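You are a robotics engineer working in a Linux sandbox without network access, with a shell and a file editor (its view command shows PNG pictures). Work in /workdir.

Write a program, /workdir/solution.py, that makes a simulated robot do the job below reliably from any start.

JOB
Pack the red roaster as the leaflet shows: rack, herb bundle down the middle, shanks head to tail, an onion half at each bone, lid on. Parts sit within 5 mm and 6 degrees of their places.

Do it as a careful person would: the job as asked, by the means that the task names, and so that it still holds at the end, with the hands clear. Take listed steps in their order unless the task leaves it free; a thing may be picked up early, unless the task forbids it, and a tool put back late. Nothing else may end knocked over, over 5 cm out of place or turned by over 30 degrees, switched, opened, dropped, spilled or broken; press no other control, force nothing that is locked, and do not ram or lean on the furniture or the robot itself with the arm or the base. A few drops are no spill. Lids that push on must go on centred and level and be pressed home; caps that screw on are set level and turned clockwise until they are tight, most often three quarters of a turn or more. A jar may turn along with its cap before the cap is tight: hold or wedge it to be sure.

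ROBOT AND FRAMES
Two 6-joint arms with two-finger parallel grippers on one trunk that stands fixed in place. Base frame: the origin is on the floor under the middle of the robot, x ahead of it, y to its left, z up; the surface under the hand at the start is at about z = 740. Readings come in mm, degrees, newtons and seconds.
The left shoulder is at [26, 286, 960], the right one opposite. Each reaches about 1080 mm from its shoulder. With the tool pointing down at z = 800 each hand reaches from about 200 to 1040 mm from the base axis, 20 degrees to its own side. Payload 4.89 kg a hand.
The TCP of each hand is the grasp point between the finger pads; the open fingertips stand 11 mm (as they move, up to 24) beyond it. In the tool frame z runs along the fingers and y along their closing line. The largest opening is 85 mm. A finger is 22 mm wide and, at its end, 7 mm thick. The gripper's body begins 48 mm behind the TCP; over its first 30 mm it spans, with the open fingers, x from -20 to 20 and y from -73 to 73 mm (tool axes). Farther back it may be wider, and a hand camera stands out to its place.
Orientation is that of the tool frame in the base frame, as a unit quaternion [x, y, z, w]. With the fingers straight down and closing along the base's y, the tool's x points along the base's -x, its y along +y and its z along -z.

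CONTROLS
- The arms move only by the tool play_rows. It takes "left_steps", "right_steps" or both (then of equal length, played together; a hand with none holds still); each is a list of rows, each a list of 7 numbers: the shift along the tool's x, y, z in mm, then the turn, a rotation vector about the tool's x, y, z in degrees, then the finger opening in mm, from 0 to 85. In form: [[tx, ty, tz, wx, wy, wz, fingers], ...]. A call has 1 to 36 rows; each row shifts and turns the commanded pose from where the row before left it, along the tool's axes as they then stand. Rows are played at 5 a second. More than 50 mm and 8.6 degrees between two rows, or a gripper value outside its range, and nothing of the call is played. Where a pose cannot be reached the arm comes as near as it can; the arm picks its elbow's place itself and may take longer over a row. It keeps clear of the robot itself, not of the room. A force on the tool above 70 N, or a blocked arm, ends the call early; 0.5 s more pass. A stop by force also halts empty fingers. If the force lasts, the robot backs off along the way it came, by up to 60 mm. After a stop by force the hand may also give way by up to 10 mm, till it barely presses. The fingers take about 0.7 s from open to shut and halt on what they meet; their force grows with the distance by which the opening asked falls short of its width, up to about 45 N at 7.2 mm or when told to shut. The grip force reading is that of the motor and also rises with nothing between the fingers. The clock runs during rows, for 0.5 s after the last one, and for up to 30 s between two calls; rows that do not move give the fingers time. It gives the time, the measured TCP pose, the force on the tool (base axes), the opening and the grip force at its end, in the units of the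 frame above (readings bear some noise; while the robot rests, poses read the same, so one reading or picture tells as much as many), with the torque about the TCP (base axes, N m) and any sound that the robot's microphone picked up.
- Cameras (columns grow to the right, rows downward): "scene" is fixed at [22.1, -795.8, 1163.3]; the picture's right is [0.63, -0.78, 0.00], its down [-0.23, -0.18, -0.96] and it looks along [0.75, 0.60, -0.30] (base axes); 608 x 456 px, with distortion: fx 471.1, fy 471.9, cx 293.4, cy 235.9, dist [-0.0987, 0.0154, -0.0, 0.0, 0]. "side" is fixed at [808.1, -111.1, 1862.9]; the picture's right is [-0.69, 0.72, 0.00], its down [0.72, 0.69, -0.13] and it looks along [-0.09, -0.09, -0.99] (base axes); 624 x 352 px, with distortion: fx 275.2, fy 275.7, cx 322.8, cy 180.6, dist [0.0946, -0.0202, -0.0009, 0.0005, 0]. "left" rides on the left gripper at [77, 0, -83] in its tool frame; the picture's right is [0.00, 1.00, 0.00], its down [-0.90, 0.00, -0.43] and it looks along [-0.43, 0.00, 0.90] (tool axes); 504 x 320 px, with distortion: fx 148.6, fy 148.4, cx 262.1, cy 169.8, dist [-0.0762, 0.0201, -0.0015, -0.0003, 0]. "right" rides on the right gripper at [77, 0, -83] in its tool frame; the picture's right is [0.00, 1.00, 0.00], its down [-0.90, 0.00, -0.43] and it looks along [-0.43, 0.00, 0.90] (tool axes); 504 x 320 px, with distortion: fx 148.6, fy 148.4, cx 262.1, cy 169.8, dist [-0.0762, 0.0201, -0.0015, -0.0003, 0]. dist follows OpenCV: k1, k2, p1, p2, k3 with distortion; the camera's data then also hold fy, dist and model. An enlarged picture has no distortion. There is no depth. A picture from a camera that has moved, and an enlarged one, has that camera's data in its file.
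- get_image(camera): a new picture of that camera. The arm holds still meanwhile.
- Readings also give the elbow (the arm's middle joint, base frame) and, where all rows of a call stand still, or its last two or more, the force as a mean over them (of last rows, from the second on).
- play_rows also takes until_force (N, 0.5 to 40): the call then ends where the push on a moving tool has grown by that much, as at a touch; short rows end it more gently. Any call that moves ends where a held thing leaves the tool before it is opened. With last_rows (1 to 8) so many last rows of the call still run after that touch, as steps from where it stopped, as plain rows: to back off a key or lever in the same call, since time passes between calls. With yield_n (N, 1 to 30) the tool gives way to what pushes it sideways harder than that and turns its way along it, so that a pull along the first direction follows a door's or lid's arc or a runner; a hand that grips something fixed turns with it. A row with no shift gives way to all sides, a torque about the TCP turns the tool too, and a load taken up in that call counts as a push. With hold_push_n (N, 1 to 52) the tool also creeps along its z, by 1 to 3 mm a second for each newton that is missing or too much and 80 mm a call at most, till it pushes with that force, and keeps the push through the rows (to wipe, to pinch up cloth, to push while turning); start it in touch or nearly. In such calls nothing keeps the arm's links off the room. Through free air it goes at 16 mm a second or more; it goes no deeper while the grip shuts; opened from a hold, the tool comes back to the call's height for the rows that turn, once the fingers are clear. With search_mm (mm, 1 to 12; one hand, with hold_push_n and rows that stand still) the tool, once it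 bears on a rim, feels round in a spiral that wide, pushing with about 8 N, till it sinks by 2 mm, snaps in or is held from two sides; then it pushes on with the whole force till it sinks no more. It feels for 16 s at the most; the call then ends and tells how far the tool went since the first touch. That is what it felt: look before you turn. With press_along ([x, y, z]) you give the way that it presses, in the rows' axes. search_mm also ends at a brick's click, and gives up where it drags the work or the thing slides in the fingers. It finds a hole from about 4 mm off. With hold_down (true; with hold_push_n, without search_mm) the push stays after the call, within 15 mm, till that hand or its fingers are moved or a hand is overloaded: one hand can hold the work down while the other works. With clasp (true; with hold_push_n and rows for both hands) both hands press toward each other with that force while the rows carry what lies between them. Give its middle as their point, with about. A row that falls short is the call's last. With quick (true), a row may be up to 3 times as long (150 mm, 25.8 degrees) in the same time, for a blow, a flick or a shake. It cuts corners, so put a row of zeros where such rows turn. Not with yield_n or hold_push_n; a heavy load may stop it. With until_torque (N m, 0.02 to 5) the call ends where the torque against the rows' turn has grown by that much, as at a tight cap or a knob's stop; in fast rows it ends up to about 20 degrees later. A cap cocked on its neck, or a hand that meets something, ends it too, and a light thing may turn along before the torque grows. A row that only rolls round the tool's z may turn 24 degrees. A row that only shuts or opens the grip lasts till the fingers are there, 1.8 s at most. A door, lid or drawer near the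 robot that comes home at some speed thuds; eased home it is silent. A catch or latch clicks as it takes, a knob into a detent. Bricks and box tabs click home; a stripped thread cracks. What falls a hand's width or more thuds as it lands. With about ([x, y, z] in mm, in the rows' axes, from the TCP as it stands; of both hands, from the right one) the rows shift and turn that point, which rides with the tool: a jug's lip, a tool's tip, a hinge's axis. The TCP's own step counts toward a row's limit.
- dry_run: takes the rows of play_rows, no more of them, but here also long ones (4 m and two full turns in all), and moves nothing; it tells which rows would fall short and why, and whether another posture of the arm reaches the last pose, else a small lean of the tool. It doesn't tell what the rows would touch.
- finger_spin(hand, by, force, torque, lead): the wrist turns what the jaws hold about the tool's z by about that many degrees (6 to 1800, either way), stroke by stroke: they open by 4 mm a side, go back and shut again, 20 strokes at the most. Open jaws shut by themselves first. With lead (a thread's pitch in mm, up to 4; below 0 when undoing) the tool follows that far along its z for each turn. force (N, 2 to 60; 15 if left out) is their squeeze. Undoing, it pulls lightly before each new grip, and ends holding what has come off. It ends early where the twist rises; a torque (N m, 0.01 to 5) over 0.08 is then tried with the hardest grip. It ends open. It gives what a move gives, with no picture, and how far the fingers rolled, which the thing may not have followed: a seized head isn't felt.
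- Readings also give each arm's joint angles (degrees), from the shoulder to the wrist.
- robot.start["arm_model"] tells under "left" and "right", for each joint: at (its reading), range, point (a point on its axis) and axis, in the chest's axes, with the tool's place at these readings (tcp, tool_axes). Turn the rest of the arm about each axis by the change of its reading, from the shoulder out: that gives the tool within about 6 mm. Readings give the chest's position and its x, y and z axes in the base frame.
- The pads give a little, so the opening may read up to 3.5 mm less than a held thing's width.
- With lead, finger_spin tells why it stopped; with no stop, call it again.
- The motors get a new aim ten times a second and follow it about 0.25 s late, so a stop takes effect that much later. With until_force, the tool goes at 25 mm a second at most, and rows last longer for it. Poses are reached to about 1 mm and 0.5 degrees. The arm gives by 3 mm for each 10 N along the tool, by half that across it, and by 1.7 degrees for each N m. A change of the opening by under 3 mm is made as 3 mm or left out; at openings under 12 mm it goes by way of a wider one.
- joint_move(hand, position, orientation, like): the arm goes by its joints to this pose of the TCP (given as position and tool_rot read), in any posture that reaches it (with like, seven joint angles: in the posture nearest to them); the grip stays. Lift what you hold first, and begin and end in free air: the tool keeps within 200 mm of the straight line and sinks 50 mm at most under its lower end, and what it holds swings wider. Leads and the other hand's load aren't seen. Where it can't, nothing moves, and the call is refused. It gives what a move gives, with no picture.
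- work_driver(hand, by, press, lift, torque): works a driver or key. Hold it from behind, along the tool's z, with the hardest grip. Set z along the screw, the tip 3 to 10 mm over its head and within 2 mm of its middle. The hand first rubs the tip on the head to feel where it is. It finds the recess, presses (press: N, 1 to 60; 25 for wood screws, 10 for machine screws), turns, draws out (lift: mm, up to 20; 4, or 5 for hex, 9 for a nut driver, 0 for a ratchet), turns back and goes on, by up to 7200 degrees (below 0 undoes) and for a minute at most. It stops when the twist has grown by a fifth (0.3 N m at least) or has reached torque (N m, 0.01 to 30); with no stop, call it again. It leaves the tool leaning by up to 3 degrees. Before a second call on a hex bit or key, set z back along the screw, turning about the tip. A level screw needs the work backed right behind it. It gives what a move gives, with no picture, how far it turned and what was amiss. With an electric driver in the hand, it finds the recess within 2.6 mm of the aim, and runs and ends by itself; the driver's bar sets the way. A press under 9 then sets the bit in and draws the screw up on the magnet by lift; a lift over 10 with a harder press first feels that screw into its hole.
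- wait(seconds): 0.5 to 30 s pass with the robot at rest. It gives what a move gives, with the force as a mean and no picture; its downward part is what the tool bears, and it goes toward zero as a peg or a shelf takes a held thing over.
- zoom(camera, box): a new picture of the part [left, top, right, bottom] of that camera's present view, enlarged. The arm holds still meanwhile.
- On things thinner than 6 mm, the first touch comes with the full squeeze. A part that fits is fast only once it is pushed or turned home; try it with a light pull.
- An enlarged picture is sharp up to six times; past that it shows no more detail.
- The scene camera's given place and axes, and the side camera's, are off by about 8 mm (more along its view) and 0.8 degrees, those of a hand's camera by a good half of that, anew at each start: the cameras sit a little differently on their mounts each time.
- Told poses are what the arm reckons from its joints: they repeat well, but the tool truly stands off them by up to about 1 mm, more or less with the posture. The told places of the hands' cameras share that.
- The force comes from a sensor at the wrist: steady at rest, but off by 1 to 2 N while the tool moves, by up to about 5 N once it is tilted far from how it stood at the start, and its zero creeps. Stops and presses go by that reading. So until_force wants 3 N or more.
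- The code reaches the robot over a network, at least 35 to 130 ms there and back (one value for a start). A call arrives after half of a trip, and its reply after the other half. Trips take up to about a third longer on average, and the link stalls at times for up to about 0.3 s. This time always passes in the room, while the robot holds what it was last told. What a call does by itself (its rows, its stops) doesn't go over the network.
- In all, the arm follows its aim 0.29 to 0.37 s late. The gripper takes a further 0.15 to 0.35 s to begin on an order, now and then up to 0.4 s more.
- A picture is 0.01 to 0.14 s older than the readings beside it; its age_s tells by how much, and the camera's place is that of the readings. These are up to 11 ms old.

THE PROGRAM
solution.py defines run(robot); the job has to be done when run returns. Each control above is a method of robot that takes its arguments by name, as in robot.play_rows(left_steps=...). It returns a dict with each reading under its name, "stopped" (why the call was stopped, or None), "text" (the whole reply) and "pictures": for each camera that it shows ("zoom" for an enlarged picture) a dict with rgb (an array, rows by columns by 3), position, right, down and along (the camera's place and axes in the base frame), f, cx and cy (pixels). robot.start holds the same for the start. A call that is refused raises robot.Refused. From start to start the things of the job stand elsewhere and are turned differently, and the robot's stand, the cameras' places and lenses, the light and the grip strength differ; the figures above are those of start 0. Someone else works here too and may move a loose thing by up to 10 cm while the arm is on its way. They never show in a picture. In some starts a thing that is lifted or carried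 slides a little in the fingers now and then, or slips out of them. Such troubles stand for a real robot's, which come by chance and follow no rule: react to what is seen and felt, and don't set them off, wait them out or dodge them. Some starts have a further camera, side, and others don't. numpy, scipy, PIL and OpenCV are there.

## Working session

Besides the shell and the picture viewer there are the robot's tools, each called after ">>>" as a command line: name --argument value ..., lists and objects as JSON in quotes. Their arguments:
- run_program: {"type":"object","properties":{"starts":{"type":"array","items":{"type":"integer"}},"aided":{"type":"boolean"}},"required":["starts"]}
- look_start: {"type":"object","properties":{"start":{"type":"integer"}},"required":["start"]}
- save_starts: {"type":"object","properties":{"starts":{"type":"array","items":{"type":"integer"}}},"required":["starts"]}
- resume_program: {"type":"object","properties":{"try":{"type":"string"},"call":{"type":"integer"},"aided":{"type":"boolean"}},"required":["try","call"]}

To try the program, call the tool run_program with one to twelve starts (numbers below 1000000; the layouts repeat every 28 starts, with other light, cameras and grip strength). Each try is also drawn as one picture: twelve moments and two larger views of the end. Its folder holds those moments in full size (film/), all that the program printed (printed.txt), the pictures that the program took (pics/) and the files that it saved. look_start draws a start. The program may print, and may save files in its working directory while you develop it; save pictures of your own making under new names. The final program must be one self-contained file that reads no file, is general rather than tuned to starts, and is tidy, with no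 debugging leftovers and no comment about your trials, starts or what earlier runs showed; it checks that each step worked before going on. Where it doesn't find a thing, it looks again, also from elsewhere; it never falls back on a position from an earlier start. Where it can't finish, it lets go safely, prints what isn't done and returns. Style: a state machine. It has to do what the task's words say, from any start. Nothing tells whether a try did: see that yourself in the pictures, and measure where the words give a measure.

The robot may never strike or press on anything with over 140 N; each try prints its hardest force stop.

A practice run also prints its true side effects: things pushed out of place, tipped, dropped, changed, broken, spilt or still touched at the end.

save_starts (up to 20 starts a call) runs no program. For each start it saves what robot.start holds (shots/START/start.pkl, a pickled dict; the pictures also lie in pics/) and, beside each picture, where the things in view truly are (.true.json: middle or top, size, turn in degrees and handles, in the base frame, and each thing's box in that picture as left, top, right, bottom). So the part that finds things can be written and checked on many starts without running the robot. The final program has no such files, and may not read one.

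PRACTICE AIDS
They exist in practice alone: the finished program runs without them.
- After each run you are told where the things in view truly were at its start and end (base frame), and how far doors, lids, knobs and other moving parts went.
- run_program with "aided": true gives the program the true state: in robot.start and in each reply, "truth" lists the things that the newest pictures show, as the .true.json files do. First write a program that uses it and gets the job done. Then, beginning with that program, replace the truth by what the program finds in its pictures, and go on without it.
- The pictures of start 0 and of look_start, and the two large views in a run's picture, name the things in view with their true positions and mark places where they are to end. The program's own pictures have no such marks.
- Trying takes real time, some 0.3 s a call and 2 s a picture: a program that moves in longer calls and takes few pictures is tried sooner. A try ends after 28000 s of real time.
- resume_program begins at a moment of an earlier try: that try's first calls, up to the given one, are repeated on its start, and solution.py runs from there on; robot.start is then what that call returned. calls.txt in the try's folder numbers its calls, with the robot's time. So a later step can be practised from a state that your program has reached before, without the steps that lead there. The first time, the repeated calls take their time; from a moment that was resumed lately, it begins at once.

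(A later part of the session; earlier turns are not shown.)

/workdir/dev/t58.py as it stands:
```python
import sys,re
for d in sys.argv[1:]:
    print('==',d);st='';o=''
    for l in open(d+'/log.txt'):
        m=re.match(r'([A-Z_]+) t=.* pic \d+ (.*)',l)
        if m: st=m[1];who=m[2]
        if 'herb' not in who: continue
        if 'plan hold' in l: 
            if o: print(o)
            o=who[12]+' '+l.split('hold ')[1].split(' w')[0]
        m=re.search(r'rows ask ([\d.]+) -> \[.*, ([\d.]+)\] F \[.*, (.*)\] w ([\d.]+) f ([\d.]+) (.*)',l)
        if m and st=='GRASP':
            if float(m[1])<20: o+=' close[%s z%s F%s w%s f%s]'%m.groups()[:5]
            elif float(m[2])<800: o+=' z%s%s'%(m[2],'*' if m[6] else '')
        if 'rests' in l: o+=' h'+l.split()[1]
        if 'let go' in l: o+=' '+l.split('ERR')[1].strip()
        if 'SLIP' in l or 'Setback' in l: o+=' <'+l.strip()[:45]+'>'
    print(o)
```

>>> run_program --starts '[332,333,334,335,336,337,338,339,340,341,342,343]' --aided true

```text
start 332: the program ran to its end; ended at 500 s after 240 calls; force stops 0; side effects: none; picture: runs/049_start332/film.png
truly, at the start (base frame, mm): red roaster middle [756.0, -221.0, 784.0], turned -93.0 degrees; roasting rack middle [785.0, -25.0, 771.0], turned -90.0 degrees; seared lamb shank middle [638.0, 224.0, 778.0], turned 1.0 degrees; red onion half middle [816.0, 227.0, 766.0], turned 101.0 degrees; seared lamb shank middle [693.0, 114.0, 778.0], turned 0.0 degrees; red onion half middle [833.0, 104.0, 766.0], turned 34.0 degrees; herb bundle middle [928.0, 87.0, 761.0], turned 74.0 degrees; red roaster lid middle [770.0, -444.0, 770.0], turned -88.0 degrees; white prep board middle [785.0, 153.0, 746.0], turned -90.0 degrees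; leaflet middle [1048.0, -280.0, 873.0], turned -83.0 degrees
truly, at the end (base frame, mm): red roaster middle [756.0, -221.0, 784.0], turned -93.0 degrees; roasting rack middle [757.0, -222.0, 775.0], turned -93.0 degrees; seared lamb shank middle [783.0, -263.0, 779.0], turned 178.0 degrees; red onion half middle [684.0, -256.0, 767.0], turned 104.0 degrees; seared lamb shank middle [730.0, -178.0, 779.0], turned -2.0 degrees; red onion half middle [828.0, -188.0, 767.0], turned 40.0 degrees; herb bundle middle [757.0, -221.0, 762.0], turned 87.0 degrees; red roaster lid middle [756.0, -220.0, 850.0], turned -93.0 degrees
The roaster is packed.

start 333: the program ran to its end; ended at 677 s after 317 calls; force stops 0; side effects: none; picture: runs/049_start333/film.png
truly, at the start (base frame, mm): red roaster middle [857.0, -127.0, 784.0], turned -91.0 degrees; roasting rack middle [831.0, 60.0, 771.0], turned -90.0 degrees; seared lamb shank middle [727.0, 309.0, 778.0], turned -12.0 degrees; red onion half middle [846.0, 288.0, 766.0], turned 102.0 degrees; seared lamb shank middle [745.0, 205.0, 778.0], turned 3.0 degrees; red onion half middle [922.0, 246.0, 766.0], turned -173.0 degrees; herb bundle middle [1022.0, 234.0, 757.0], turned -119.0 degrees; red roaster lid middle [835.0, -337.0, 770.0], turned -90.0 degrees; white prep board middle [834.0, 250.0, 746.0], turned -87.0 degrees
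truly, at the end (base frame, mm): red roaster middle [857.0, -127.0, 784.0], turned -91.0 degrees; roasting rack middle [858.0, -127.0, 775.0], turned -91.0 degrees; seared lamb shank middle [885.0, -170.0, 779.0], turned 179.0 degrees; red onion half middle [927.0, -92.0, 767.0], turned 100.0 degrees; seared lamb shank middle [830.0, -85.0, 779.0], turned 0.0 degrees; red onion half middle [787.0, -165.0, 767.0], turned -170.0 degrees; herb bundle middle [857.0, -128.0, 762.0], turned -91.0 degrees; red roaster lid middle [858.0, -128.0, 850.0], turned -91.0 degrees
The roaster is packed.

start 334: the program ran to its end; ended at 814 s after 378 calls; force stops 0; side effects: none; picture: runs/049_start334/film.png
truly, at the start (base frame, mm): red roaster middle [829.0, -225.0, 784.0], turned -89.0 degrees; roasting rack middle [863.0, -27.0, 771.0], turned -92.0 degrees; seared lamb shank middle [771.0, 218.0, 778.0], turned 32.0 degrees; red onion half middle [928.0, 197.0, 766.0], turned 160.0 degrees; seared lamb shank middle [784.0, 117.0, 778.0], turned 1.0 degrees; red onion half middle [925.0, 110.0, 766.0], turned -40.0 degrees; herb bundle middle [1020.0, 181.0, 761.0], turned -45.0 degrees; red roaster lid middle [846.0, -443.0, 770.0], turned -93.0 degrees
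truly, at the end (base frame, mm): red roaster middle [829.0, -225.0, 784.0], turned -89.0 degrees; roasting rack middle [829.0, -225.0, 775.0], turned -89.0 degrees; seared lamb shank middle [858.0, -267.0, 779.0], turned -178.0 degrees; red onion half middle [760.0, -264.0, 767.0], turned 171.0 degrees; seared lamb shank middle [799.0, -184.0, 779.0], turned 2.0 degrees; red onion half middle [897.0, -187.0, 767.0], turned -26.0 degrees; herb bundle middle [829.0, -225.0, 762.0], turned -89.0 degrees; red roaster lid middle [829.0, -226.0, 850.0], turned -89.0 degrees
The roaster is packed.

start 335: the program ran to its end; ended at 524 s after 254 calls; force stops 0; side effects: none; picture: runs/049_start335/film.png
truly, at the start (base frame, mm): red roaster middle [747.0, -276.0, 784.0], turned -85.0 degrees; roasting rack middle [673.0, -82.0, 771.0], turned 89.0 degrees; seared lamb shank middle [599.0, 141.0, 778.0], turned 10.0 degrees; red onion half middle [770.0, 131.0, 766.0], turned -90.0 degrees; seared lamb shank middle [648.0, 54.0, 778.0], turned 0.0 degrees; red onion half middle [773.0, 65.0, 766.0], turned -93.0 degrees; herb bundle middle [892.0, 83.0, 761.0], turned 88.0 degrees; red roaster lid middle [671.0, -501.0, 770.0], turned -90.0 degrees; white prep board middle [740.0, 92.0, 746.0], turned -90.0 degrees
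truly, at the end (base frame, mm): red roaster middle [747.0, -276.0, 784.0], turned -85.0 degrees; roasting rack middle [748.0, -277.0, 775.0], turned -85.0 degrees; seared lamb shank middle [780.0, -317.0, 779.0], turned -175.0 degrees; red onion half middle [681.0, -322.0, 767.0], turned -33.0 degrees; seared lamb shank middle [716.0, -237.0, 779.0], turned 5.0 degrees; red onion half middle [813.0, -233.0, 767.0], turned -74.0 degrees; herb bundle middle [748.0, -278.0, 762.0], turned 95.0 degrees; red roaster lid middle [748.0, -278.0, 850.0], turned -85.0 degrees
The herb bundle is not where it was.
The roaster is packed.

start 336: the program ran to its end; ended at 619 s after 304 calls; force stops 0; side effects: none; picture: runs/049_start336/film.png
truly, at the start (base frame, mm): red roaster middle [752.0, -324.0, 784.0], turned -88.0 degrees; roasting rack middle [750.0, -125.0, 771.0], turned -95.0 degrees; seared lamb shank middle [724.0, 101.0, 778.0], turned -1.0 degrees; red onion half middle [834.0, 146.0, 763.0], turned 82.0 degrees; seared lamb shank middle [723.0, 23.0, 778.0], turned -1.0 degrees; red onion half middle [839.0, 13.0, 766.0], turned 86.0 degrees; herb bundle middle [970.0, 122.0, 761.0], turned 180.0 degrees; red roaster lid middle [753.0, -538.0, 770.0], turned -89.0 degrees; white prep board middle [815.0, 61.0, 746.0], turned -91.0 degrees
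truly, at the end (base frame, mm): red roaster middle [752.0, -324.0, 784.0], turned -88.0 degrees; roasting rack middle [753.0, -325.0, 775.0], turned 92.0 degrees; seared lamb shank middle [781.0, -364.0, 779.0], turned -178.0 degrees; red onion half middle [684.0, -364.0, 767.0], turned 173.0 degrees; seared lamb shank middle [723.0, -283.0, 779.0], turned 3.0 degrees; red onion half middle [821.0, -285.0, 767.0], turned 119.0 degrees; herb bundle middle [753.0, -324.0, 762.0], turned -88.0 degrees; red roaster lid middle [752.0, -324.0, 850.0], turned -88.0 degrees
The rack is not where it was.
The roaster is packed.

start 337: the program ran to its end; ended at 529 s after 264 calls; force stops 0; side effects: none; picture: runs/049_start337/film.png
truly, at the start (base frame, mm): red roaster middle [720.0, -330.0, 784.0], turned -94.0 degrees; roasting rack middle [751.0, -132.0, 771.0], turned -92.0 degrees; seared lamb shank middle [614.0, 116.0, 778.0], turned -180.0 degrees; red onion half middle [773.0, 90.0, 766.0], turned -87.0 degrees; seared lamb shank middle [625.0, 26.0, 778.0], turned 175.0 degrees; red onion half middle [750.0, 18.0, 766.0], turned -170.0 degrees; herb bundle middle [894.0, 18.0, 761.0], turned -41.0 degrees; red roaster lid middle [735.0, -537.0, 770.0], turned -90.0 degrees; white prep board middle [745.0, 49.0, 746.0], turned -87.0 degrees
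truly, at the end (base frame, mm): red roaster middle [720.0, -330.0, 784.0], turned -94.0 degrees; roasting rack middle [719.0, -329.0, 775.0], turned -94.0 degrees; seared lamb shank middle [694.0, -286.0, 779.0], turned -4.0 degrees; red onion half middle [648.0, -363.0, 767.0], turned -62.0 degrees; seared lamb shank middle [746.0, -373.0, 779.0], turned 177.0 degrees; red onion half middle [793.0, -296.0, 767.0], turned -150.0 degrees; herb bundle middle [720.0, -330.0, 762.0], turned -94.0 degrees; red roaster lid middle [720.0, -329.0, 850.0], turned -94.0 degrees
The onion half is not where it was.
The roaster is packed.

start 338: the program ran to its end; ended at 571 s after 284 calls; force stops 0; side effects: none; picture: runs/049_start338/film.png
truly, at the start (base frame, mm): red roaster middle [718.0, -278.0, 784.0], turned -90.0 degrees; roasting rack middle [669.0, -90.0, 771.0], turned -89.0 degrees; seared lamb shank middle [685.0, 231.0, 762.0], turned 155.0 degrees; red onion half middle [775.0, 140.0, 766.0], turned -88.0 degrees; seared lamb shank middle [656.0, 57.0, 778.0], turned 2.0 degrees; red onion half middle [759.0, 44.0, 766.0], turned -91.0 degrees; herb bundle middle [914.0, 136.0, 761.0], turned -112.0 degrees; red roaster lid middle [754.0, -501.0, 770.0], turned -91.0 degrees; white prep board middle [746.0, 100.0, 746.0], turned -88.0 degrees
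truly, at the end (base frame, mm): red roaster middle [718.0, -278.0, 784.0], turned -90.0 degrees; roasting rack middle [718.0, -277.0, 775.0], turned -89.0 degrees; seared lamb shank middle [745.0, -320.0, 779.0], turned -180.0 degrees; red onion half middle [648.0, -316.0, 767.0], turned 0.0 degrees; seared lamb shank middle [687.0, -235.0, 779.0], turned 3.0 degrees; red onion half middle [787.0, -239.0, 767.0], turned -60.0 degrees; herb bundle middle [717.0, -277.0, 762.0], turned -90.0 degrees; red roaster lid middle [718.0, -278.0, 850.0], turned -90.0 degrees
The roaster is packed.

start 339: the program ran to its end; ended at 565 s after 261 calls; force stops 0; side effects: none; picture: runs/049_start339/film.png
truly, at the start (base frame, mm): red roaster middle [841.0, -236.0, 784.0], turned -88.0 degrees; roasting rack middle [855.0, -44.0, 771.0], turned -90.0 degrees; seared lamb shank middle [752.0, 197.0, 778.0], turned 165.0 degrees; red onion half middle [865.0, 192.0, 766.0], turned -90.0 degrees; seared lamb shank middle [743.0, 114.0, 778.0], turned 0.0 degrees; red onion half middle [859.0, 97.0, 766.0], turned 151.0 degrees; herb bundle middle [971.0, 204.0, 761.0], turned -59.0 degrees; red roaster lid middle [802.0, -441.0, 770.0], turned -89.0 degrees; white prep board middle [835.0, 153.0, 746.0], turned -90.0 degrees
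truly, at the end (base frame, mm): red roaster middle [841.0, -236.0, 784.0], turned -88.0 degrees; roasting rack middle [841.0, -237.0, 775.0], turned -88.0 degrees; seared lamb shank middle [870.0, -278.0, 779.0], turned -176.0 degrees; red onion half middle [772.0, -278.0, 767.0], turned -74.0 degrees; seared lamb shank middle [812.0, -196.0, 779.0], turned 2.0 degrees; red onion half middle [910.0, -198.0, 767.0], turned 170.0 degrees; herb bundle middle [841.0, -237.0, 762.0], turned -88.0 degrees; red roaster lid middle [842.0, -237.0, 850.0], turned -89.0 degrees
The roaster is packed.

start 340: the program ran to its end; ended at 569 s after 260 calls; force stops 0; side effects: none; picture: runs/049_start340/film.png
truly, at the start (base frame, mm): red roaster middle [883.0, -262.0, 784.0], turned -90.0 degrees; roasting rack middle [833.0, -65.0, 771.0], turned -94.0 degrees; seared lamb shank middle [791.0, 152.0, 778.0], turned 0.0 degrees; red onion half middle [913.0, 151.0, 766.0], turned -90.0 degrees; seared lamb shank middle [790.0, 74.0, 778.0], turned 0.0 degrees; red onion half middle [912.0, 73.0, 766.0], turned -90.0 degrees; herb bundle middle [1049.0, 70.0, 761.0], turned -72.0 degrees; red roaster lid middle [886.0, -478.0, 770.0], turned -85.0 degrees
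truly, at the end (base frame, mm): red roaster middle [883.0, -262.0, 784.0], turned -90.0 degrees; roasting rack middle [883.0, -263.0, 775.0], turned -90.0 degrees; seared lamb shank middle [911.0, -303.0, 779.0], turned -179.0 degrees; red onion half middle [952.0, -224.0, 767.0], turned -74.0 degrees; seared lamb shank middle [855.0, -221.0, 779.0], turned 0.0 degrees; red onion half middle [813.0, -299.0, 767.0], turned -68.0 degrees; herb bundle middle [883.0, -261.0, 762.0], turned -90.0 degrees; red roaster lid middle [883.0, -262.0, 850.0], turned -90.0 degrees
The roaster is packed.

start 341: the program ran to its end; ended at 659 s after 296 calls; force stops 0; side effects: none; picture: runs/049_start341/film.png
truly, at the start (base frame, mm): red roaster middle [788.0, -135.0, 784.0], turned -90.0 degrees; roasting rack middle [724.0, 67.0, 771.0], turned 98.0 degrees; seared lamb shank middle [678.0, 317.0, 778.0], turned -177.0 degrees; red onion half middle [876.0, 319.0, 766.0], turned 40.0 degrees; seared lamb shank middle [675.0, 212.0, 778.0], turned -16.0 degrees; red onion half middle [889.0, 159.0, 760.0], turned 169.0 degrees; herb bundle middle [983.0, 187.0, 749.0], turned -69.0 degrees; red roaster lid middle [779.0, -339.0, 770.0], turned -88.0 degrees; white prep board middle [785.0, 255.0, 746.0], turned -89.0 degrees
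truly, at the end (base frame, mm): red roaster middle [788.0, -135.0, 784.0], turned -90.0 degrees; roasting rack middle [788.0, -136.0, 775.0], turned 90.0 degrees; seared lamb shank middle [816.0, -177.0, 779.0], turned 180.0 degrees; red onion half middle [857.0, -98.0, 767.0], turned 33.0 degrees; seared lamb shank middle [758.0, -93.0, 779.0], turned 1.0 degrees; red onion half middle [719.0, -172.0, 767.0], turned -109.0 degrees; herb bundle middle [787.0, -135.0, 762.0], turned -91.0 degrees; red roaster lid middle [788.0, -135.0, 850.0], turned -90.0 degrees
The roaster is packed.

start 342: the program ran to its end; ended at 572 s after 269 calls; force stops 0; side effects: none; picture: runs/049_start342/film.png
truly, at the start (base frame, mm): red roaster middle [790.0, -216.0, 784.0], turned -93.0 degrees; roasting rack middle [785.0, -25.0, 771.0], turned -90.0 degrees; seared lamb shank middle [661.0, 211.0, 778.0], turned -171.0 degrees; red onion half middle [818.0, 186.0, 766.0], turned -91.0 degrees; seared lamb shank middle [605.0, 28.0, 765.0], turned -103.0 degrees; red onion half middle [816.0, 109.0, 766.0], turned -91.0 degrees; herb bundle middle [939.0, 145.0, 761.0], turned -5.0 degrees; red roaster lid middle [710.0, -438.0, 770.0], turned 83.0 degrees; white prep board middle [787.0, 148.0, 746.0], turned -91.0 degrees
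truly, at the end (base frame, mm): red roaster middle [790.0, -216.0, 784.0], turned -93.0 degrees; roasting rack middle [789.0, -215.0, 775.0], turned -93.0 degrees; seared lamb shank middle [765.0, -174.0, 779.0], turned -3.0 degrees; red onion half middle [719.0, -250.0, 767.0], turned -78.0 degrees; seared lamb shank middle [817.0, -260.0, 779.0], turned 178.0 degrees; red onion half middle [862.0, -183.0, 767.0], turned -67.0 degrees; herb bundle middle [790.0, -216.0, 762.0], turned 86.0 degrees; red roaster lid middle [790.0, -216.0, 850.0], turned 87.0 degrees
The roaster is packed.

start 343: the program ran to its end; ended at 597 s after 280 calls; force stops 0; side effects: none; picture: runs/049_start343/film.png
truly, at the start (base frame, mm): red roaster middle [857.0, -174.0, 784.0], turned -84.0 degrees; roasting rack middle [885.0, 25.0, 771.0], turned -90.0 degrees; seared lamb shank middle [813.0, 244.0, 778.0], turned -2.0 degrees; red onion half middle [925.0, 252.0, 766.0], turned 101.0 degrees; seared lamb shank middle [811.0, 166.0, 778.0], turned -2.0 degrees; red onion half middle [913.0, 154.0, 766.0], turned -15.0 degrees; herb bundle middle [1010.0, 241.0, 761.0], turned 153.0 degrees; red roaster lid middle [885.0, -387.0, 770.0], turned -90.0 degrees
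truly, at the end (base frame, mm): red roaster middle [857.0, -174.0, 784.0], turned -84.0 degrees; roasting rack middle [857.0, -173.0, 775.0], turned -84.0 degrees; seared lamb shank middle [889.0, -213.0, 779.0], turned -174.0 degrees; red onion half middle [922.0, -129.0, 767.0], turned 110.0 degrees; seared lamb shank middle [825.0, -136.0, 779.0], turned 6.0 degrees; red onion half middle [791.0, -219.0, 767.0], turned 2.0 degrees; herb bundle middle [857.0, -174.0, 762.0], turned 96.0 degrees; red roaster lid middle [856.0, -174.0, 850.0], turned -84.0 degrees
The roaster is packed.
```

```bash
cd /workdir && rm -rf src_v8; cp -r src src_v8; python3 dev/judge.py runs/049_* | head -12 | cut -c1-200; python3 dev/sum.py runs/049_* | sed 's/scan(\])//g' | grep -v "The roaster is packed" | grep -E "^==|<|END" | cut -c1-200; python3 dev/t58.py runs/049_* | grep -v == | cut -c1-150
```

```text
049_start332  bundle 1.0/0 shank 1.3/1 shank 0.6/1 onion 0.7/0 onion 1.3/0 rack 1.4/0 lid 1.0/0
049_start333  bundle 1.0/0 shank 1.7/0 shank 0.6/1 onion 1.9/0 onion 1.4/0 rack 1.0/0 lid 1.4/0
049_start334  bundle 0.0/0 shank 1.5/1 shank 1.4/1 onion 0.4/0 onion 1.8/0 rack 0.0/0 lid 1.0/0
049_start335  bundle 2.2/0 shank 3.0/0 shank 0.8/0 onion 2.1/0 onion 1.0/0 rack 1.4/0 lid 2.2/0
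049_start336  bundle 1.0/0 shank 0.4/0 shank 1.1/1 onion 0.8/0 onion 1.5/0 rack 1.4/0 lid 0.0/0
049_start337  bundle 0.0/0 shank 1.5/0 shank 0.9/1 onion 0.5/0 onion 1.1/0 rack 1.4/0 lid 1.0/0
049_start338  bundle 1.4/0 shank 1.4/0 shank 3.6/3 onion 0.0/0 onion 1.4/0 rack 1.0/1 lid 0.0/0
049_start339  bundle 1.0/0 shank 2.0/2 shank 0.4/0 onion 1.6/0 onion 2.4/0 rack 1.0/0 lid 1.4/1
049_start340  bundle 1.0/0 shank 0.0/1 shank 0.0/0 onion 1.0/0 onion 1.0/0 rack 1.0/0 lid 0.0/0
049_start341  bundle 1.0/1 shank 1.0/0 shank 2.2/1 onion 1.4/0 onion 1.4/0 rack 1.0/0 lid 0.0/0
049_start342  bundle 0.0/1 shank 0.9/0 shank 2.0/1 onion 0.9/0 onion 1.3/0 rack 1.4/0 lid 0.0/0
049_start343  bundle 0.0/0 shank 1.2/0 shank 0.2/0 onion 0.7/0 onion 0.4/0 rack 1.0/0 lid 1.0/0
== runs/049_start332
END t=500 real 814 setbacks 0 transfers 9 pics 71
== runs/049_start333
c59 p23 herb m[~ -1.0,0.1,-1.5 y-1.1 t15] x-12.2 room 12.0/12.0 L g0.94 f12.7 c0.95 <SLIP after 7.6s moved [-239.9 -179.3   26.2] set_down> <the held thing left the tool> scan('herb bundle ERR(-0.7,-0
c227 p67 onion m[ -1.0,-0.3,-0.0 y0.0 t0] x0.0 room 12.0/12.0 L g0.88 f20.6 <SLIP after 4.5s moved [ -54.6 -214.   130.2] carry> <SOUND ['heard: thud']> <the held thing left the tool> scan('onion half
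c271 p81 lid m[ -0.7,-0.4,0.0 y-0.4 t0] x-0.0 room 12.0/12.0 R g0.99 f26.8 h6.6 <the lid met something over its place> h6.8 =6
END t=677 real 995 setbacks 3 transfers 12 pics 91
== runs/049_start334
c80 p27 herb m[ -0.6,-0.9,0.0 y0.1 t0] x-0.0 room 12.0/12.0 R g0.94 f14.6 <SLIP after 1.7s moved [  0.1  -0.4 102.1] carry> <the held thing left the tool> scan('herb bundle ERR(0.1,-1.0,-0.6 y-0.0 t60
c152 p48 shank m[ 1.5,-1.1,0.0 y-0.2 t0] x-24.0 room 12.0/12.0 L g0.98 f18.6 <SLIP after 6.9s moved [  25.7 -193.3  121.7] carry> <the held thing left the tool> scan('shank ERR(-0.8,0.7,0.1 y-0.2 t103
c209 p63 shank m[~ -0.9,-0.1,1.3 y-0.5 t65] x-24.0 room 12.0/12.0 R g0.97 f21.4 <SLIP after 1.8s moved [  0.3   0.2 108.2] carry> <the held thing left the tool> scan('shank ERR(-0.7,-0.3,0.7 y-0.1 t0)
c272 p81 onion m[ 0.6,-1.2,0.0 y0.0 t0] x-2.1 room 12.0/1.0 R g0.79 f23.5 <SLIP after 2.6s moved [  0.1  -0.4 138.7] carry> <SOUND ['heard: thud']> <the held thing left the tool> scan('onion half ERR(
END t=814 real 1145 setbacks 4 transfers 16 pics 111
== runs/049_start335
c80 p27 herb m[ -0.3,-1.1,-0.0 y-0.4 t0] x-0.0 room 12.0/12.0 R g0.95 <the fingers have not closed on the herb bundle as they should> =1
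c99 p32 herb m[LOST  -19.3,-74.1,-0.0 y-0.4 t0] <The herb bundle is not where it was.> scan('herb bundle ERR(0.1,-1.3,-1.8 y0.6 t0)']) =1
END t=524 real 790 setbacks 1 transfers 10 pics 78
== runs/049_start336
c37 p17 rack m[ -0.7,0.6,-0.0 y-0.2 t0] x-79.0 room 12.0/3.2 R g0.20 <the rack has moved> =0
c51 p22 rack m[LOST  -60.7,20.6,-0.0 y-3.2 t0] <The rack is not where it was.> scan('rack ERR(-1.4,0.1,-0.8 y-0.3 t0)']) =0
c199 p64 onion m[ -0.8,0.4,-0.0 y0.0 t0] x-2.1 room 12.0/0.7 R g0.79 f17.9 <SLIP after 2.3s moved [ -0.2   0.  125.8] carry> <SOUND ['heard: thud']> <the held thing left the tool> scan('onion half ERR
END t=618 real 997 setbacks 2 transfers 13 pics 94
== runs/049_start337
c37 p17 rack m[ -1.1,-0.1,0.0 y0.0 t0] x-79.0 room 12.0/3.2 R g0.95 f25.9 <SLIP after 2.2s moved [  0.4   0.  104.7] carry> <SOUND ['heard: thud']> <the held thing left the tool> scan('rack ERR(-0.9,-
c55 p24 rack m[ -1.3,-0.6,-0.0 y-0.1 t0] x-79.0 room 12.0/3.2 R g0.93 f25.4 <SLIP after 1.7s moved [-0.4 -0.2 86.4] carry> <the held thing left the tool> scan('rack ERR(-0.3,-0.0,-0.0 y-0.1 t0)']) =0
c171 p58 onion m[ -0.9,-0.2,0.0 y0.0 t0] x-2.1 room 12.0/1.0 R g0.00 <the onion half has moved> =4
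c185 p63 onion m[LOST  -23.9,-72.2,0.0 y0.0 t0] <The onion half is not where it was.> scan('onion half ERR(-0.7,-0.2,1.0 y0.0 t0)']) =4
END t=529 real 823 setbacks 3 transfers 11 pics 88
== runs/049_start338
END t=571 real 863 setbacks 0 transfers 11 pics 85
== runs/049_start339
END t=565 real 896 setbacks 0 transfers 10 pics 75
== runs/049_start340
END t=568 real 871 setbacks 0 transfers 10 pics 75
== runs/049_start341
c59 p23 herb m[ 1.0,0.6,-0.0 y0.1 t0] x-15.4 room 12.0/12.0 L g0.89 <the fingers did not get to the herb bundle> =1
END t=658 real 960 setbacks 1 transfers 12 pics 84
== runs/049_start342
END t=572 real 901 setbacks 0 transfers 11 pics 81
== runs/049_start343
END t=597 real 875 setbacks 0 transfers 11 pics 79
l (-3.4,0.0,19.0 y0.0 p-10.0 r0.0) z779.2 z776.7* close[15.0 z778.3 F0.0 w18.3 f15.2] h-0.0 (0.2,-1.0,-0.2 y-0.1 t0)
r (-0.0,0.0,19.3 y0.0 p-0.0 r0.0) z768.8 z763.4* close[15.0 z765.4 F0.2 w18.3 f13.9] h0.1 (0.4,0.3,0.3 y0.1 t0)
l (-12.2,0.0,21.1 y0.0 p-30.0 r0.0) z778.0 z776.7* close[15.0 z778.5 F-0.4 w19.2 f12.7] <SLIP after 7.6s moved [-239.9 -179.3   26.2] > <Setback: stop
r (-0.0,0.0,19.3 y0.0 p-0.0 r0.0) z768.1 z762.2* close[15.0 z764.4 F0.0 w19.2 f12.0] h-0.3 (0.3,0.6,-0.1 y-0.1 t0)
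l (-16.2,5.8,23.3 y2.4 p-9.7 r-14.2) z785.5 z781.9* close[15.0 z782.2 F0.8 w18.5 f11.2] h-0.1 (1.1,-1.1,-0.3 y1.0 t0)
r (-0.0,0.0,19.3 y0.0 p-0.0 r0.0) z767.3 z763.2* close[15.0 z765.2 F-0.1 w19.2 f14.6] <SLIP after 1.7s moved [  0.1  -0.4 102.1] car> <Setback: stoppe
r (-0.0,0.0,19.3 y0.0 p-0.0 r0.0) z768.2 z763.5* close[15.0 z764.8 F-0.1 w19.2 f14.5] h-0.0 (0.7,-0.2,0.2 y-0.2 t60)
l (-0.0,0.0,19.3 y0.0 p-0.0 r0.0) z779.9 z775.0* close[15.0 z776.8 F2.9 w19.2 f12.8] h0.6 (-0.5,0.1,0.4 y-0.7 t0)
r (-0.0,0.0,19.3 y0.0 p-0.0 r0.0) z768.2 z762.3* close[15.0 z764.3 F-0.6 w14.4 f0.0] <Setback: the fingers have not closed on the h>
r (-0.0,0.0,19.3 y0.0 p-0.0 r0.0) z768.2 z768.2* close[15.0 z770.6 F-0.2 w19.2 f13.8] h-0.2 (-0.4,-0.0,0.0 y-0.1 t0)
l (-0.0,-5.3,21.2 y-0.0 p-0.0 r14.0) z783.4 z779.3* close[15.0 z779.4 F0.5 w18.2 f11.5] h-0.2 (-1.5,0.3,-0.4 y0.1 t0)
r (-0.0,0.0,19.3 y0.0 p-0.0 r0.0) z767.2 z762.7* close[15.0 z765.3 F-0.1 w19.4 f11.5] h-0.3 (-0.6,0.2,-0.1 y-0.3 t0)
r (-3.4,0.0,19.0 y0.0 p-10.0 r0.0) z779.6 z775.9* close[15.0 z778.1 F2.0 w19.4 f10.0] h0.0 (-0.7,0.8,0.2 y-0.2 t0)
l (-0.0,0.0,19.3 y0.0 p-0.0 r0.0) z779.0 z775.6* close[15.0 z777.5 F0.8 w19.2 f10.6] h0.2 (-0.2,-1.1,0.0 y0.1 t0)
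r (-0.0,0.0,19.3 y0.0 p-0.0 r0.0) z770.2 z762.6* close[15.0 z764.8 F-0.2 w19.2 f10.7] h-0.3 (-0.5,0.1,-0.1 y-0.1 t0)
l (-3.4,0.0,19.0 y0.0 p-10.0 r0.0) z779.1 z776.1* close[15.0 z777.9 F1.0 w19.2 f10.5] h0.3 (-0.5,0.1,0.1 y0.2 t0)
r (-0.0,0.0,19.3 y0.0 p-0.0 r0.0) z769.3 z763.9* close[15.0 z766.1 F0.0 w19.2 f10.6] h-0.2 (0.9,-0.1,0.0 y-0.1 t0)
l (-33.7,0.0,20.2 y0.0 p-30.0 r0.0) z781.1 z774.9* close[15.0 z778.3 F1.2 w18.2 f17.9] h0.2 (-0.8,0.3,0.0 y-0.1 t0)
r (-0.0,0.0,19.3 y0.0 p-0.0 r0.0) z768.6 z762.7* close[15.0 z764.3 F0.2 w17.9 f13.7] h-0.3 (-0.4,-0.3,-0.1 y0.0 t0)
l (-15.4,0.0,19.0 y0.0 p-10.0 r0.0) z776.0* <Setback: the fingers did not get to the herb >
l (-15.4,0.0,19.0 y0.0 p-10.0 r0.0) z768.2 z765.0* close[15.0 z765.8 F0.7 w18.9 f15.0] h0.3 (0.9,0.2,0.0 y-0.2 t0)
r (-0.0,0.0,19.3 y0.0 p-0.0 r0.0) z768.2 z763.3* close[15.0 z765.2 F2.0 w18.9 f12.5] h-0.4 (0.4,-0.0,-0.2 y0.7 t0)
l (-0.0,-2.4,19.2 y-0.0 p-0.0 r7.0) z779.8 z777.1* close[15.0 z778.3 F2.8 w18.0 f13.8] h0.5 (-1.4,0.5,0.3 y-0.1 t0)
r (-0.0,0.0,19.3 y0.0 p-0.0 r0.0) z768.6 z763.3* close[15.0 z764.9 F0.6 w18.4 f14.7] h-0.5 (0.6,-0.3,-0.3 y0.4 t0)
l (-0.0,5.3,21.2 y0.0 p-0.0 r-14.0) z781.6 z779.1* close[15.0 z779.4 F0.0 w18.5 f11.3] h-0.2 (0.9,-0.4,-0.4 y0.1 t0)
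r (-0.0,0.0,19.3 y0.0 p-0.0 r0.0) z767.9 z763.3* close[15.0 z765.4 F0.6 w18.7 f16.2] h-0.2 (-0.6,0.4,-0.0 y0.1 t0)
```

```bash
cd /workdir && ls && cat build.sh && wc -l src/*.py && diff -r src src_v8 && echo same
```

```text
__pycache__
build.sh
dev
pics
runs
shots
solution.py
src
src_v0
src_v1
src_v2
src_v3
src_v4
src_v5
src_v6
src_v7
src_v8
start0
tab.py
#!/bin/bash
cd /workdir; cat src/a_base.py src/b_vision.py src/c_shapes.py src/d_plan.py src/e_job.py > solution.py
[ "$1" = dev ] && cat dev/log.py >> solution.py
[ -n "$2" ] && cat dev/$2.py >> solution.py
python3 -m py_compile solution.py && wc -l solution.py
  396 src/a_base.py
  231 src/b_vision.py
  557 src/c_shapes.py
  185 src/d_plan.py
  632 src/e_job.py
 2001 total
same
```

```bash
cd /workdir && grep -n "met something" -B25 -A10 runs/049_start333/log.txt | cut -c1-220 | head -120
```

```text
291-   refit onion half True level (786.5,-164.5,767.2 y7.2 p0.0 r0.0)  ERR(-0.5,0.5,0.2 y0.0 t0) share 0.91 free (786.6,-164.4,768.3 y-0.0 p0.6 r-0.5) flat 0.87
292-   refit herb bundle True level (857.2,-127.6,762.2 y-1.5 p0.0 r0.0)  ERR(0.2,0.4,0.2 y-0.5 t0) share 0.96 free (857.4,-127.6,761.9 y-1.5 p1.3 r-0.0) flat 0.97
293-   refit onion half True level (926.8,-92.3,767.2 y51.9 p-0.0 r-0.0)  ERR(-0.2,-0.3,0.2 y0.0 t0) share 0.75 free (926.5,-92.4,767.9 y53.9 p-1.1 r-1.6) flat 0.75
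294-   roaster (856.7,-127.5,740.0 y-0.9 p0.0 r-0.0)  ERR(-0.3,-0.5,0.0 y0.1 t0) filled ['rack', 'herb bundle', 'left shank', 'right shank', 'far onion half', 'near onion half']
295-   in: rack (0.6,0.1,13.2 y-0.2 p-0.0 r0.0) TRUE (1.0,0.0,13.2 y0.0 p-0.0 r0.0) t0
296-   in: shank (28.7,-42.4,39.2 y179.5 p0.0 r-0.0) TRUE (28.7,-42.5,39.0 y-180.0 p-0.0 r0.0) t0
297-   in: shank (-27.2,41.5,39.2 y1.5 p-0.0 r0.0) TRUE (-27.7,41.5,39.0 y1.0 p-0.0 r0.0) t0
298-   in: onion half (-69.5,-38.2,27.2 y8.2 p-0.0 r0.0) TRUE (-69.3,-39.2,27.0 y-79.0 p-0.0 r0.0) t0
299-   in: herb bundle (0.6,-0.1,22.2 y-0.5 p-0.0 r0.0) TRUE (0.0,-1.0,22.0 y0.0 p-0.0 r0.0) t0
300-   in: onion half (69.5,36.3,27.2 y52.9 p-0.0 r-0.0) TRUE (69.4,36.2,27.0 y-169.0 p-0.0 r0.0) t0
301-CHOOSE t=572 call 271 pic 81 onion half right
302-MEASURE t=572 call 271 pic 81 lid right
303-   refit lid True level (834.3,-337.4,740.0 y-0.4 p0.0 r0.0)  ERR(-0.7,-0.4,0.0 y-0.4 t0) share 0.98 free (834.6,-337.5,740.4 y-0.4 p0.4 r0.2) flat 0.99
304-MAKE_PLAN t=577 call 275 pic 83 lid right
305-   plan hold (-0.0,0.0,57.0 y0.0 p-0.0 r0.0) w37.5 goal (856.7,-127.5,820.0 y-0.9 p0.0 r-0.0) margins 8 8 room 12.0/12.0
306-GRASP t=577 call 275 pic 83 lid right
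307-    #277 r 14 rows ask 53.5 -> [833.8, -336.7, 857.6] F [-0.5, -0.3, 0.2] w 54.0 f 0.1 
308-   fit1 lid pic 83 share 0.99 delta [-0.2  0.7 -0.   0.   0.3  0. ]  ERR(-0.8,0.3,-0.0 y-0.3 t0) guess  ERR(-0.7,-0.4,0.0 y-0.4 t0)
309-    #279 r 25 rows ask 53.5 -> [834.2, -336.9, 797.7] F [-0.1, -0.2, 0.2] w 53.6 f 0.0 
310-    #280 r 3 rows ask 0.0 -> [834.1, -336.7, 797.9] F [-0.1, -0.1, 0.7] w 37.6 f 26.8 
311-CARRY t=593 call 280 pic 84 lid right
312-SET_DOWN t=597 call 282 pic 84 lid right
313-    #284 r 10 rows ask 0.0 -> [856.1, -127.7, 884.8] F [-0.5, -0.9, -1.6] w 38.0 f 27.0 
314-    #285 r 24 rows ask 0.0 -> [856.3, -127.6, 884.5] F [-0.5, -0.5, -0.7] w 38.0 f 27.0 stopped in row 10 (right hand): the force on the tool changed by as much as was asked; the
315-   rests 6.6 over; off [ 0.1 -0.1 -6.6 -0.3  0.1 -0. ]  ERR(-0.6,0.7,6.6 y-0.9 t0)
316:Setback: the lid met something over its place
317-RECOVER t=605 call 285 pic 84 lid right
318-PUT_BACK t=605 call 285 pic 84 lid right
319-    #288 r 10 rows ask 0.0 -> [834.3, -336.9, 804.7] F [-0.6, -0.8, -2.1] w 38.0 f 26.5 
320-    #289 r 24 rows ask 0.0 -> [834.1, -336.9, 804.7] F [-0.2, 0.1, -2.3] w 38.0 f 27.0 stopped in row 8 (right hand): the force on the tool changed by as much as was asked; the 
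321-   rests 6.8 over; off [ 0.   0.5 -6.8 -0.3 -0.3  0.1]  ERR(-0.3,0.4,6.8 y-0.5 t0)
322-    #290 r 3 rows ask 55.0 -> [833.9, -337.9, 804.6] F [0.0, -0.3, 0.4] w 55.3 f 0.1 
323-TAKE_STOCK t=623 call 292 pic 84 lid right
324-   stock rack (857.2,-127.4,753.2 y-1.2 p0.0 r-0.0)
325-   stock shank (884.7,-170.3,779.2 y178.5 p0.0 r-0.0)
326-   stock shank (830.1,-85.6,779.2 y0.6 p0.0 r-0.0)
```

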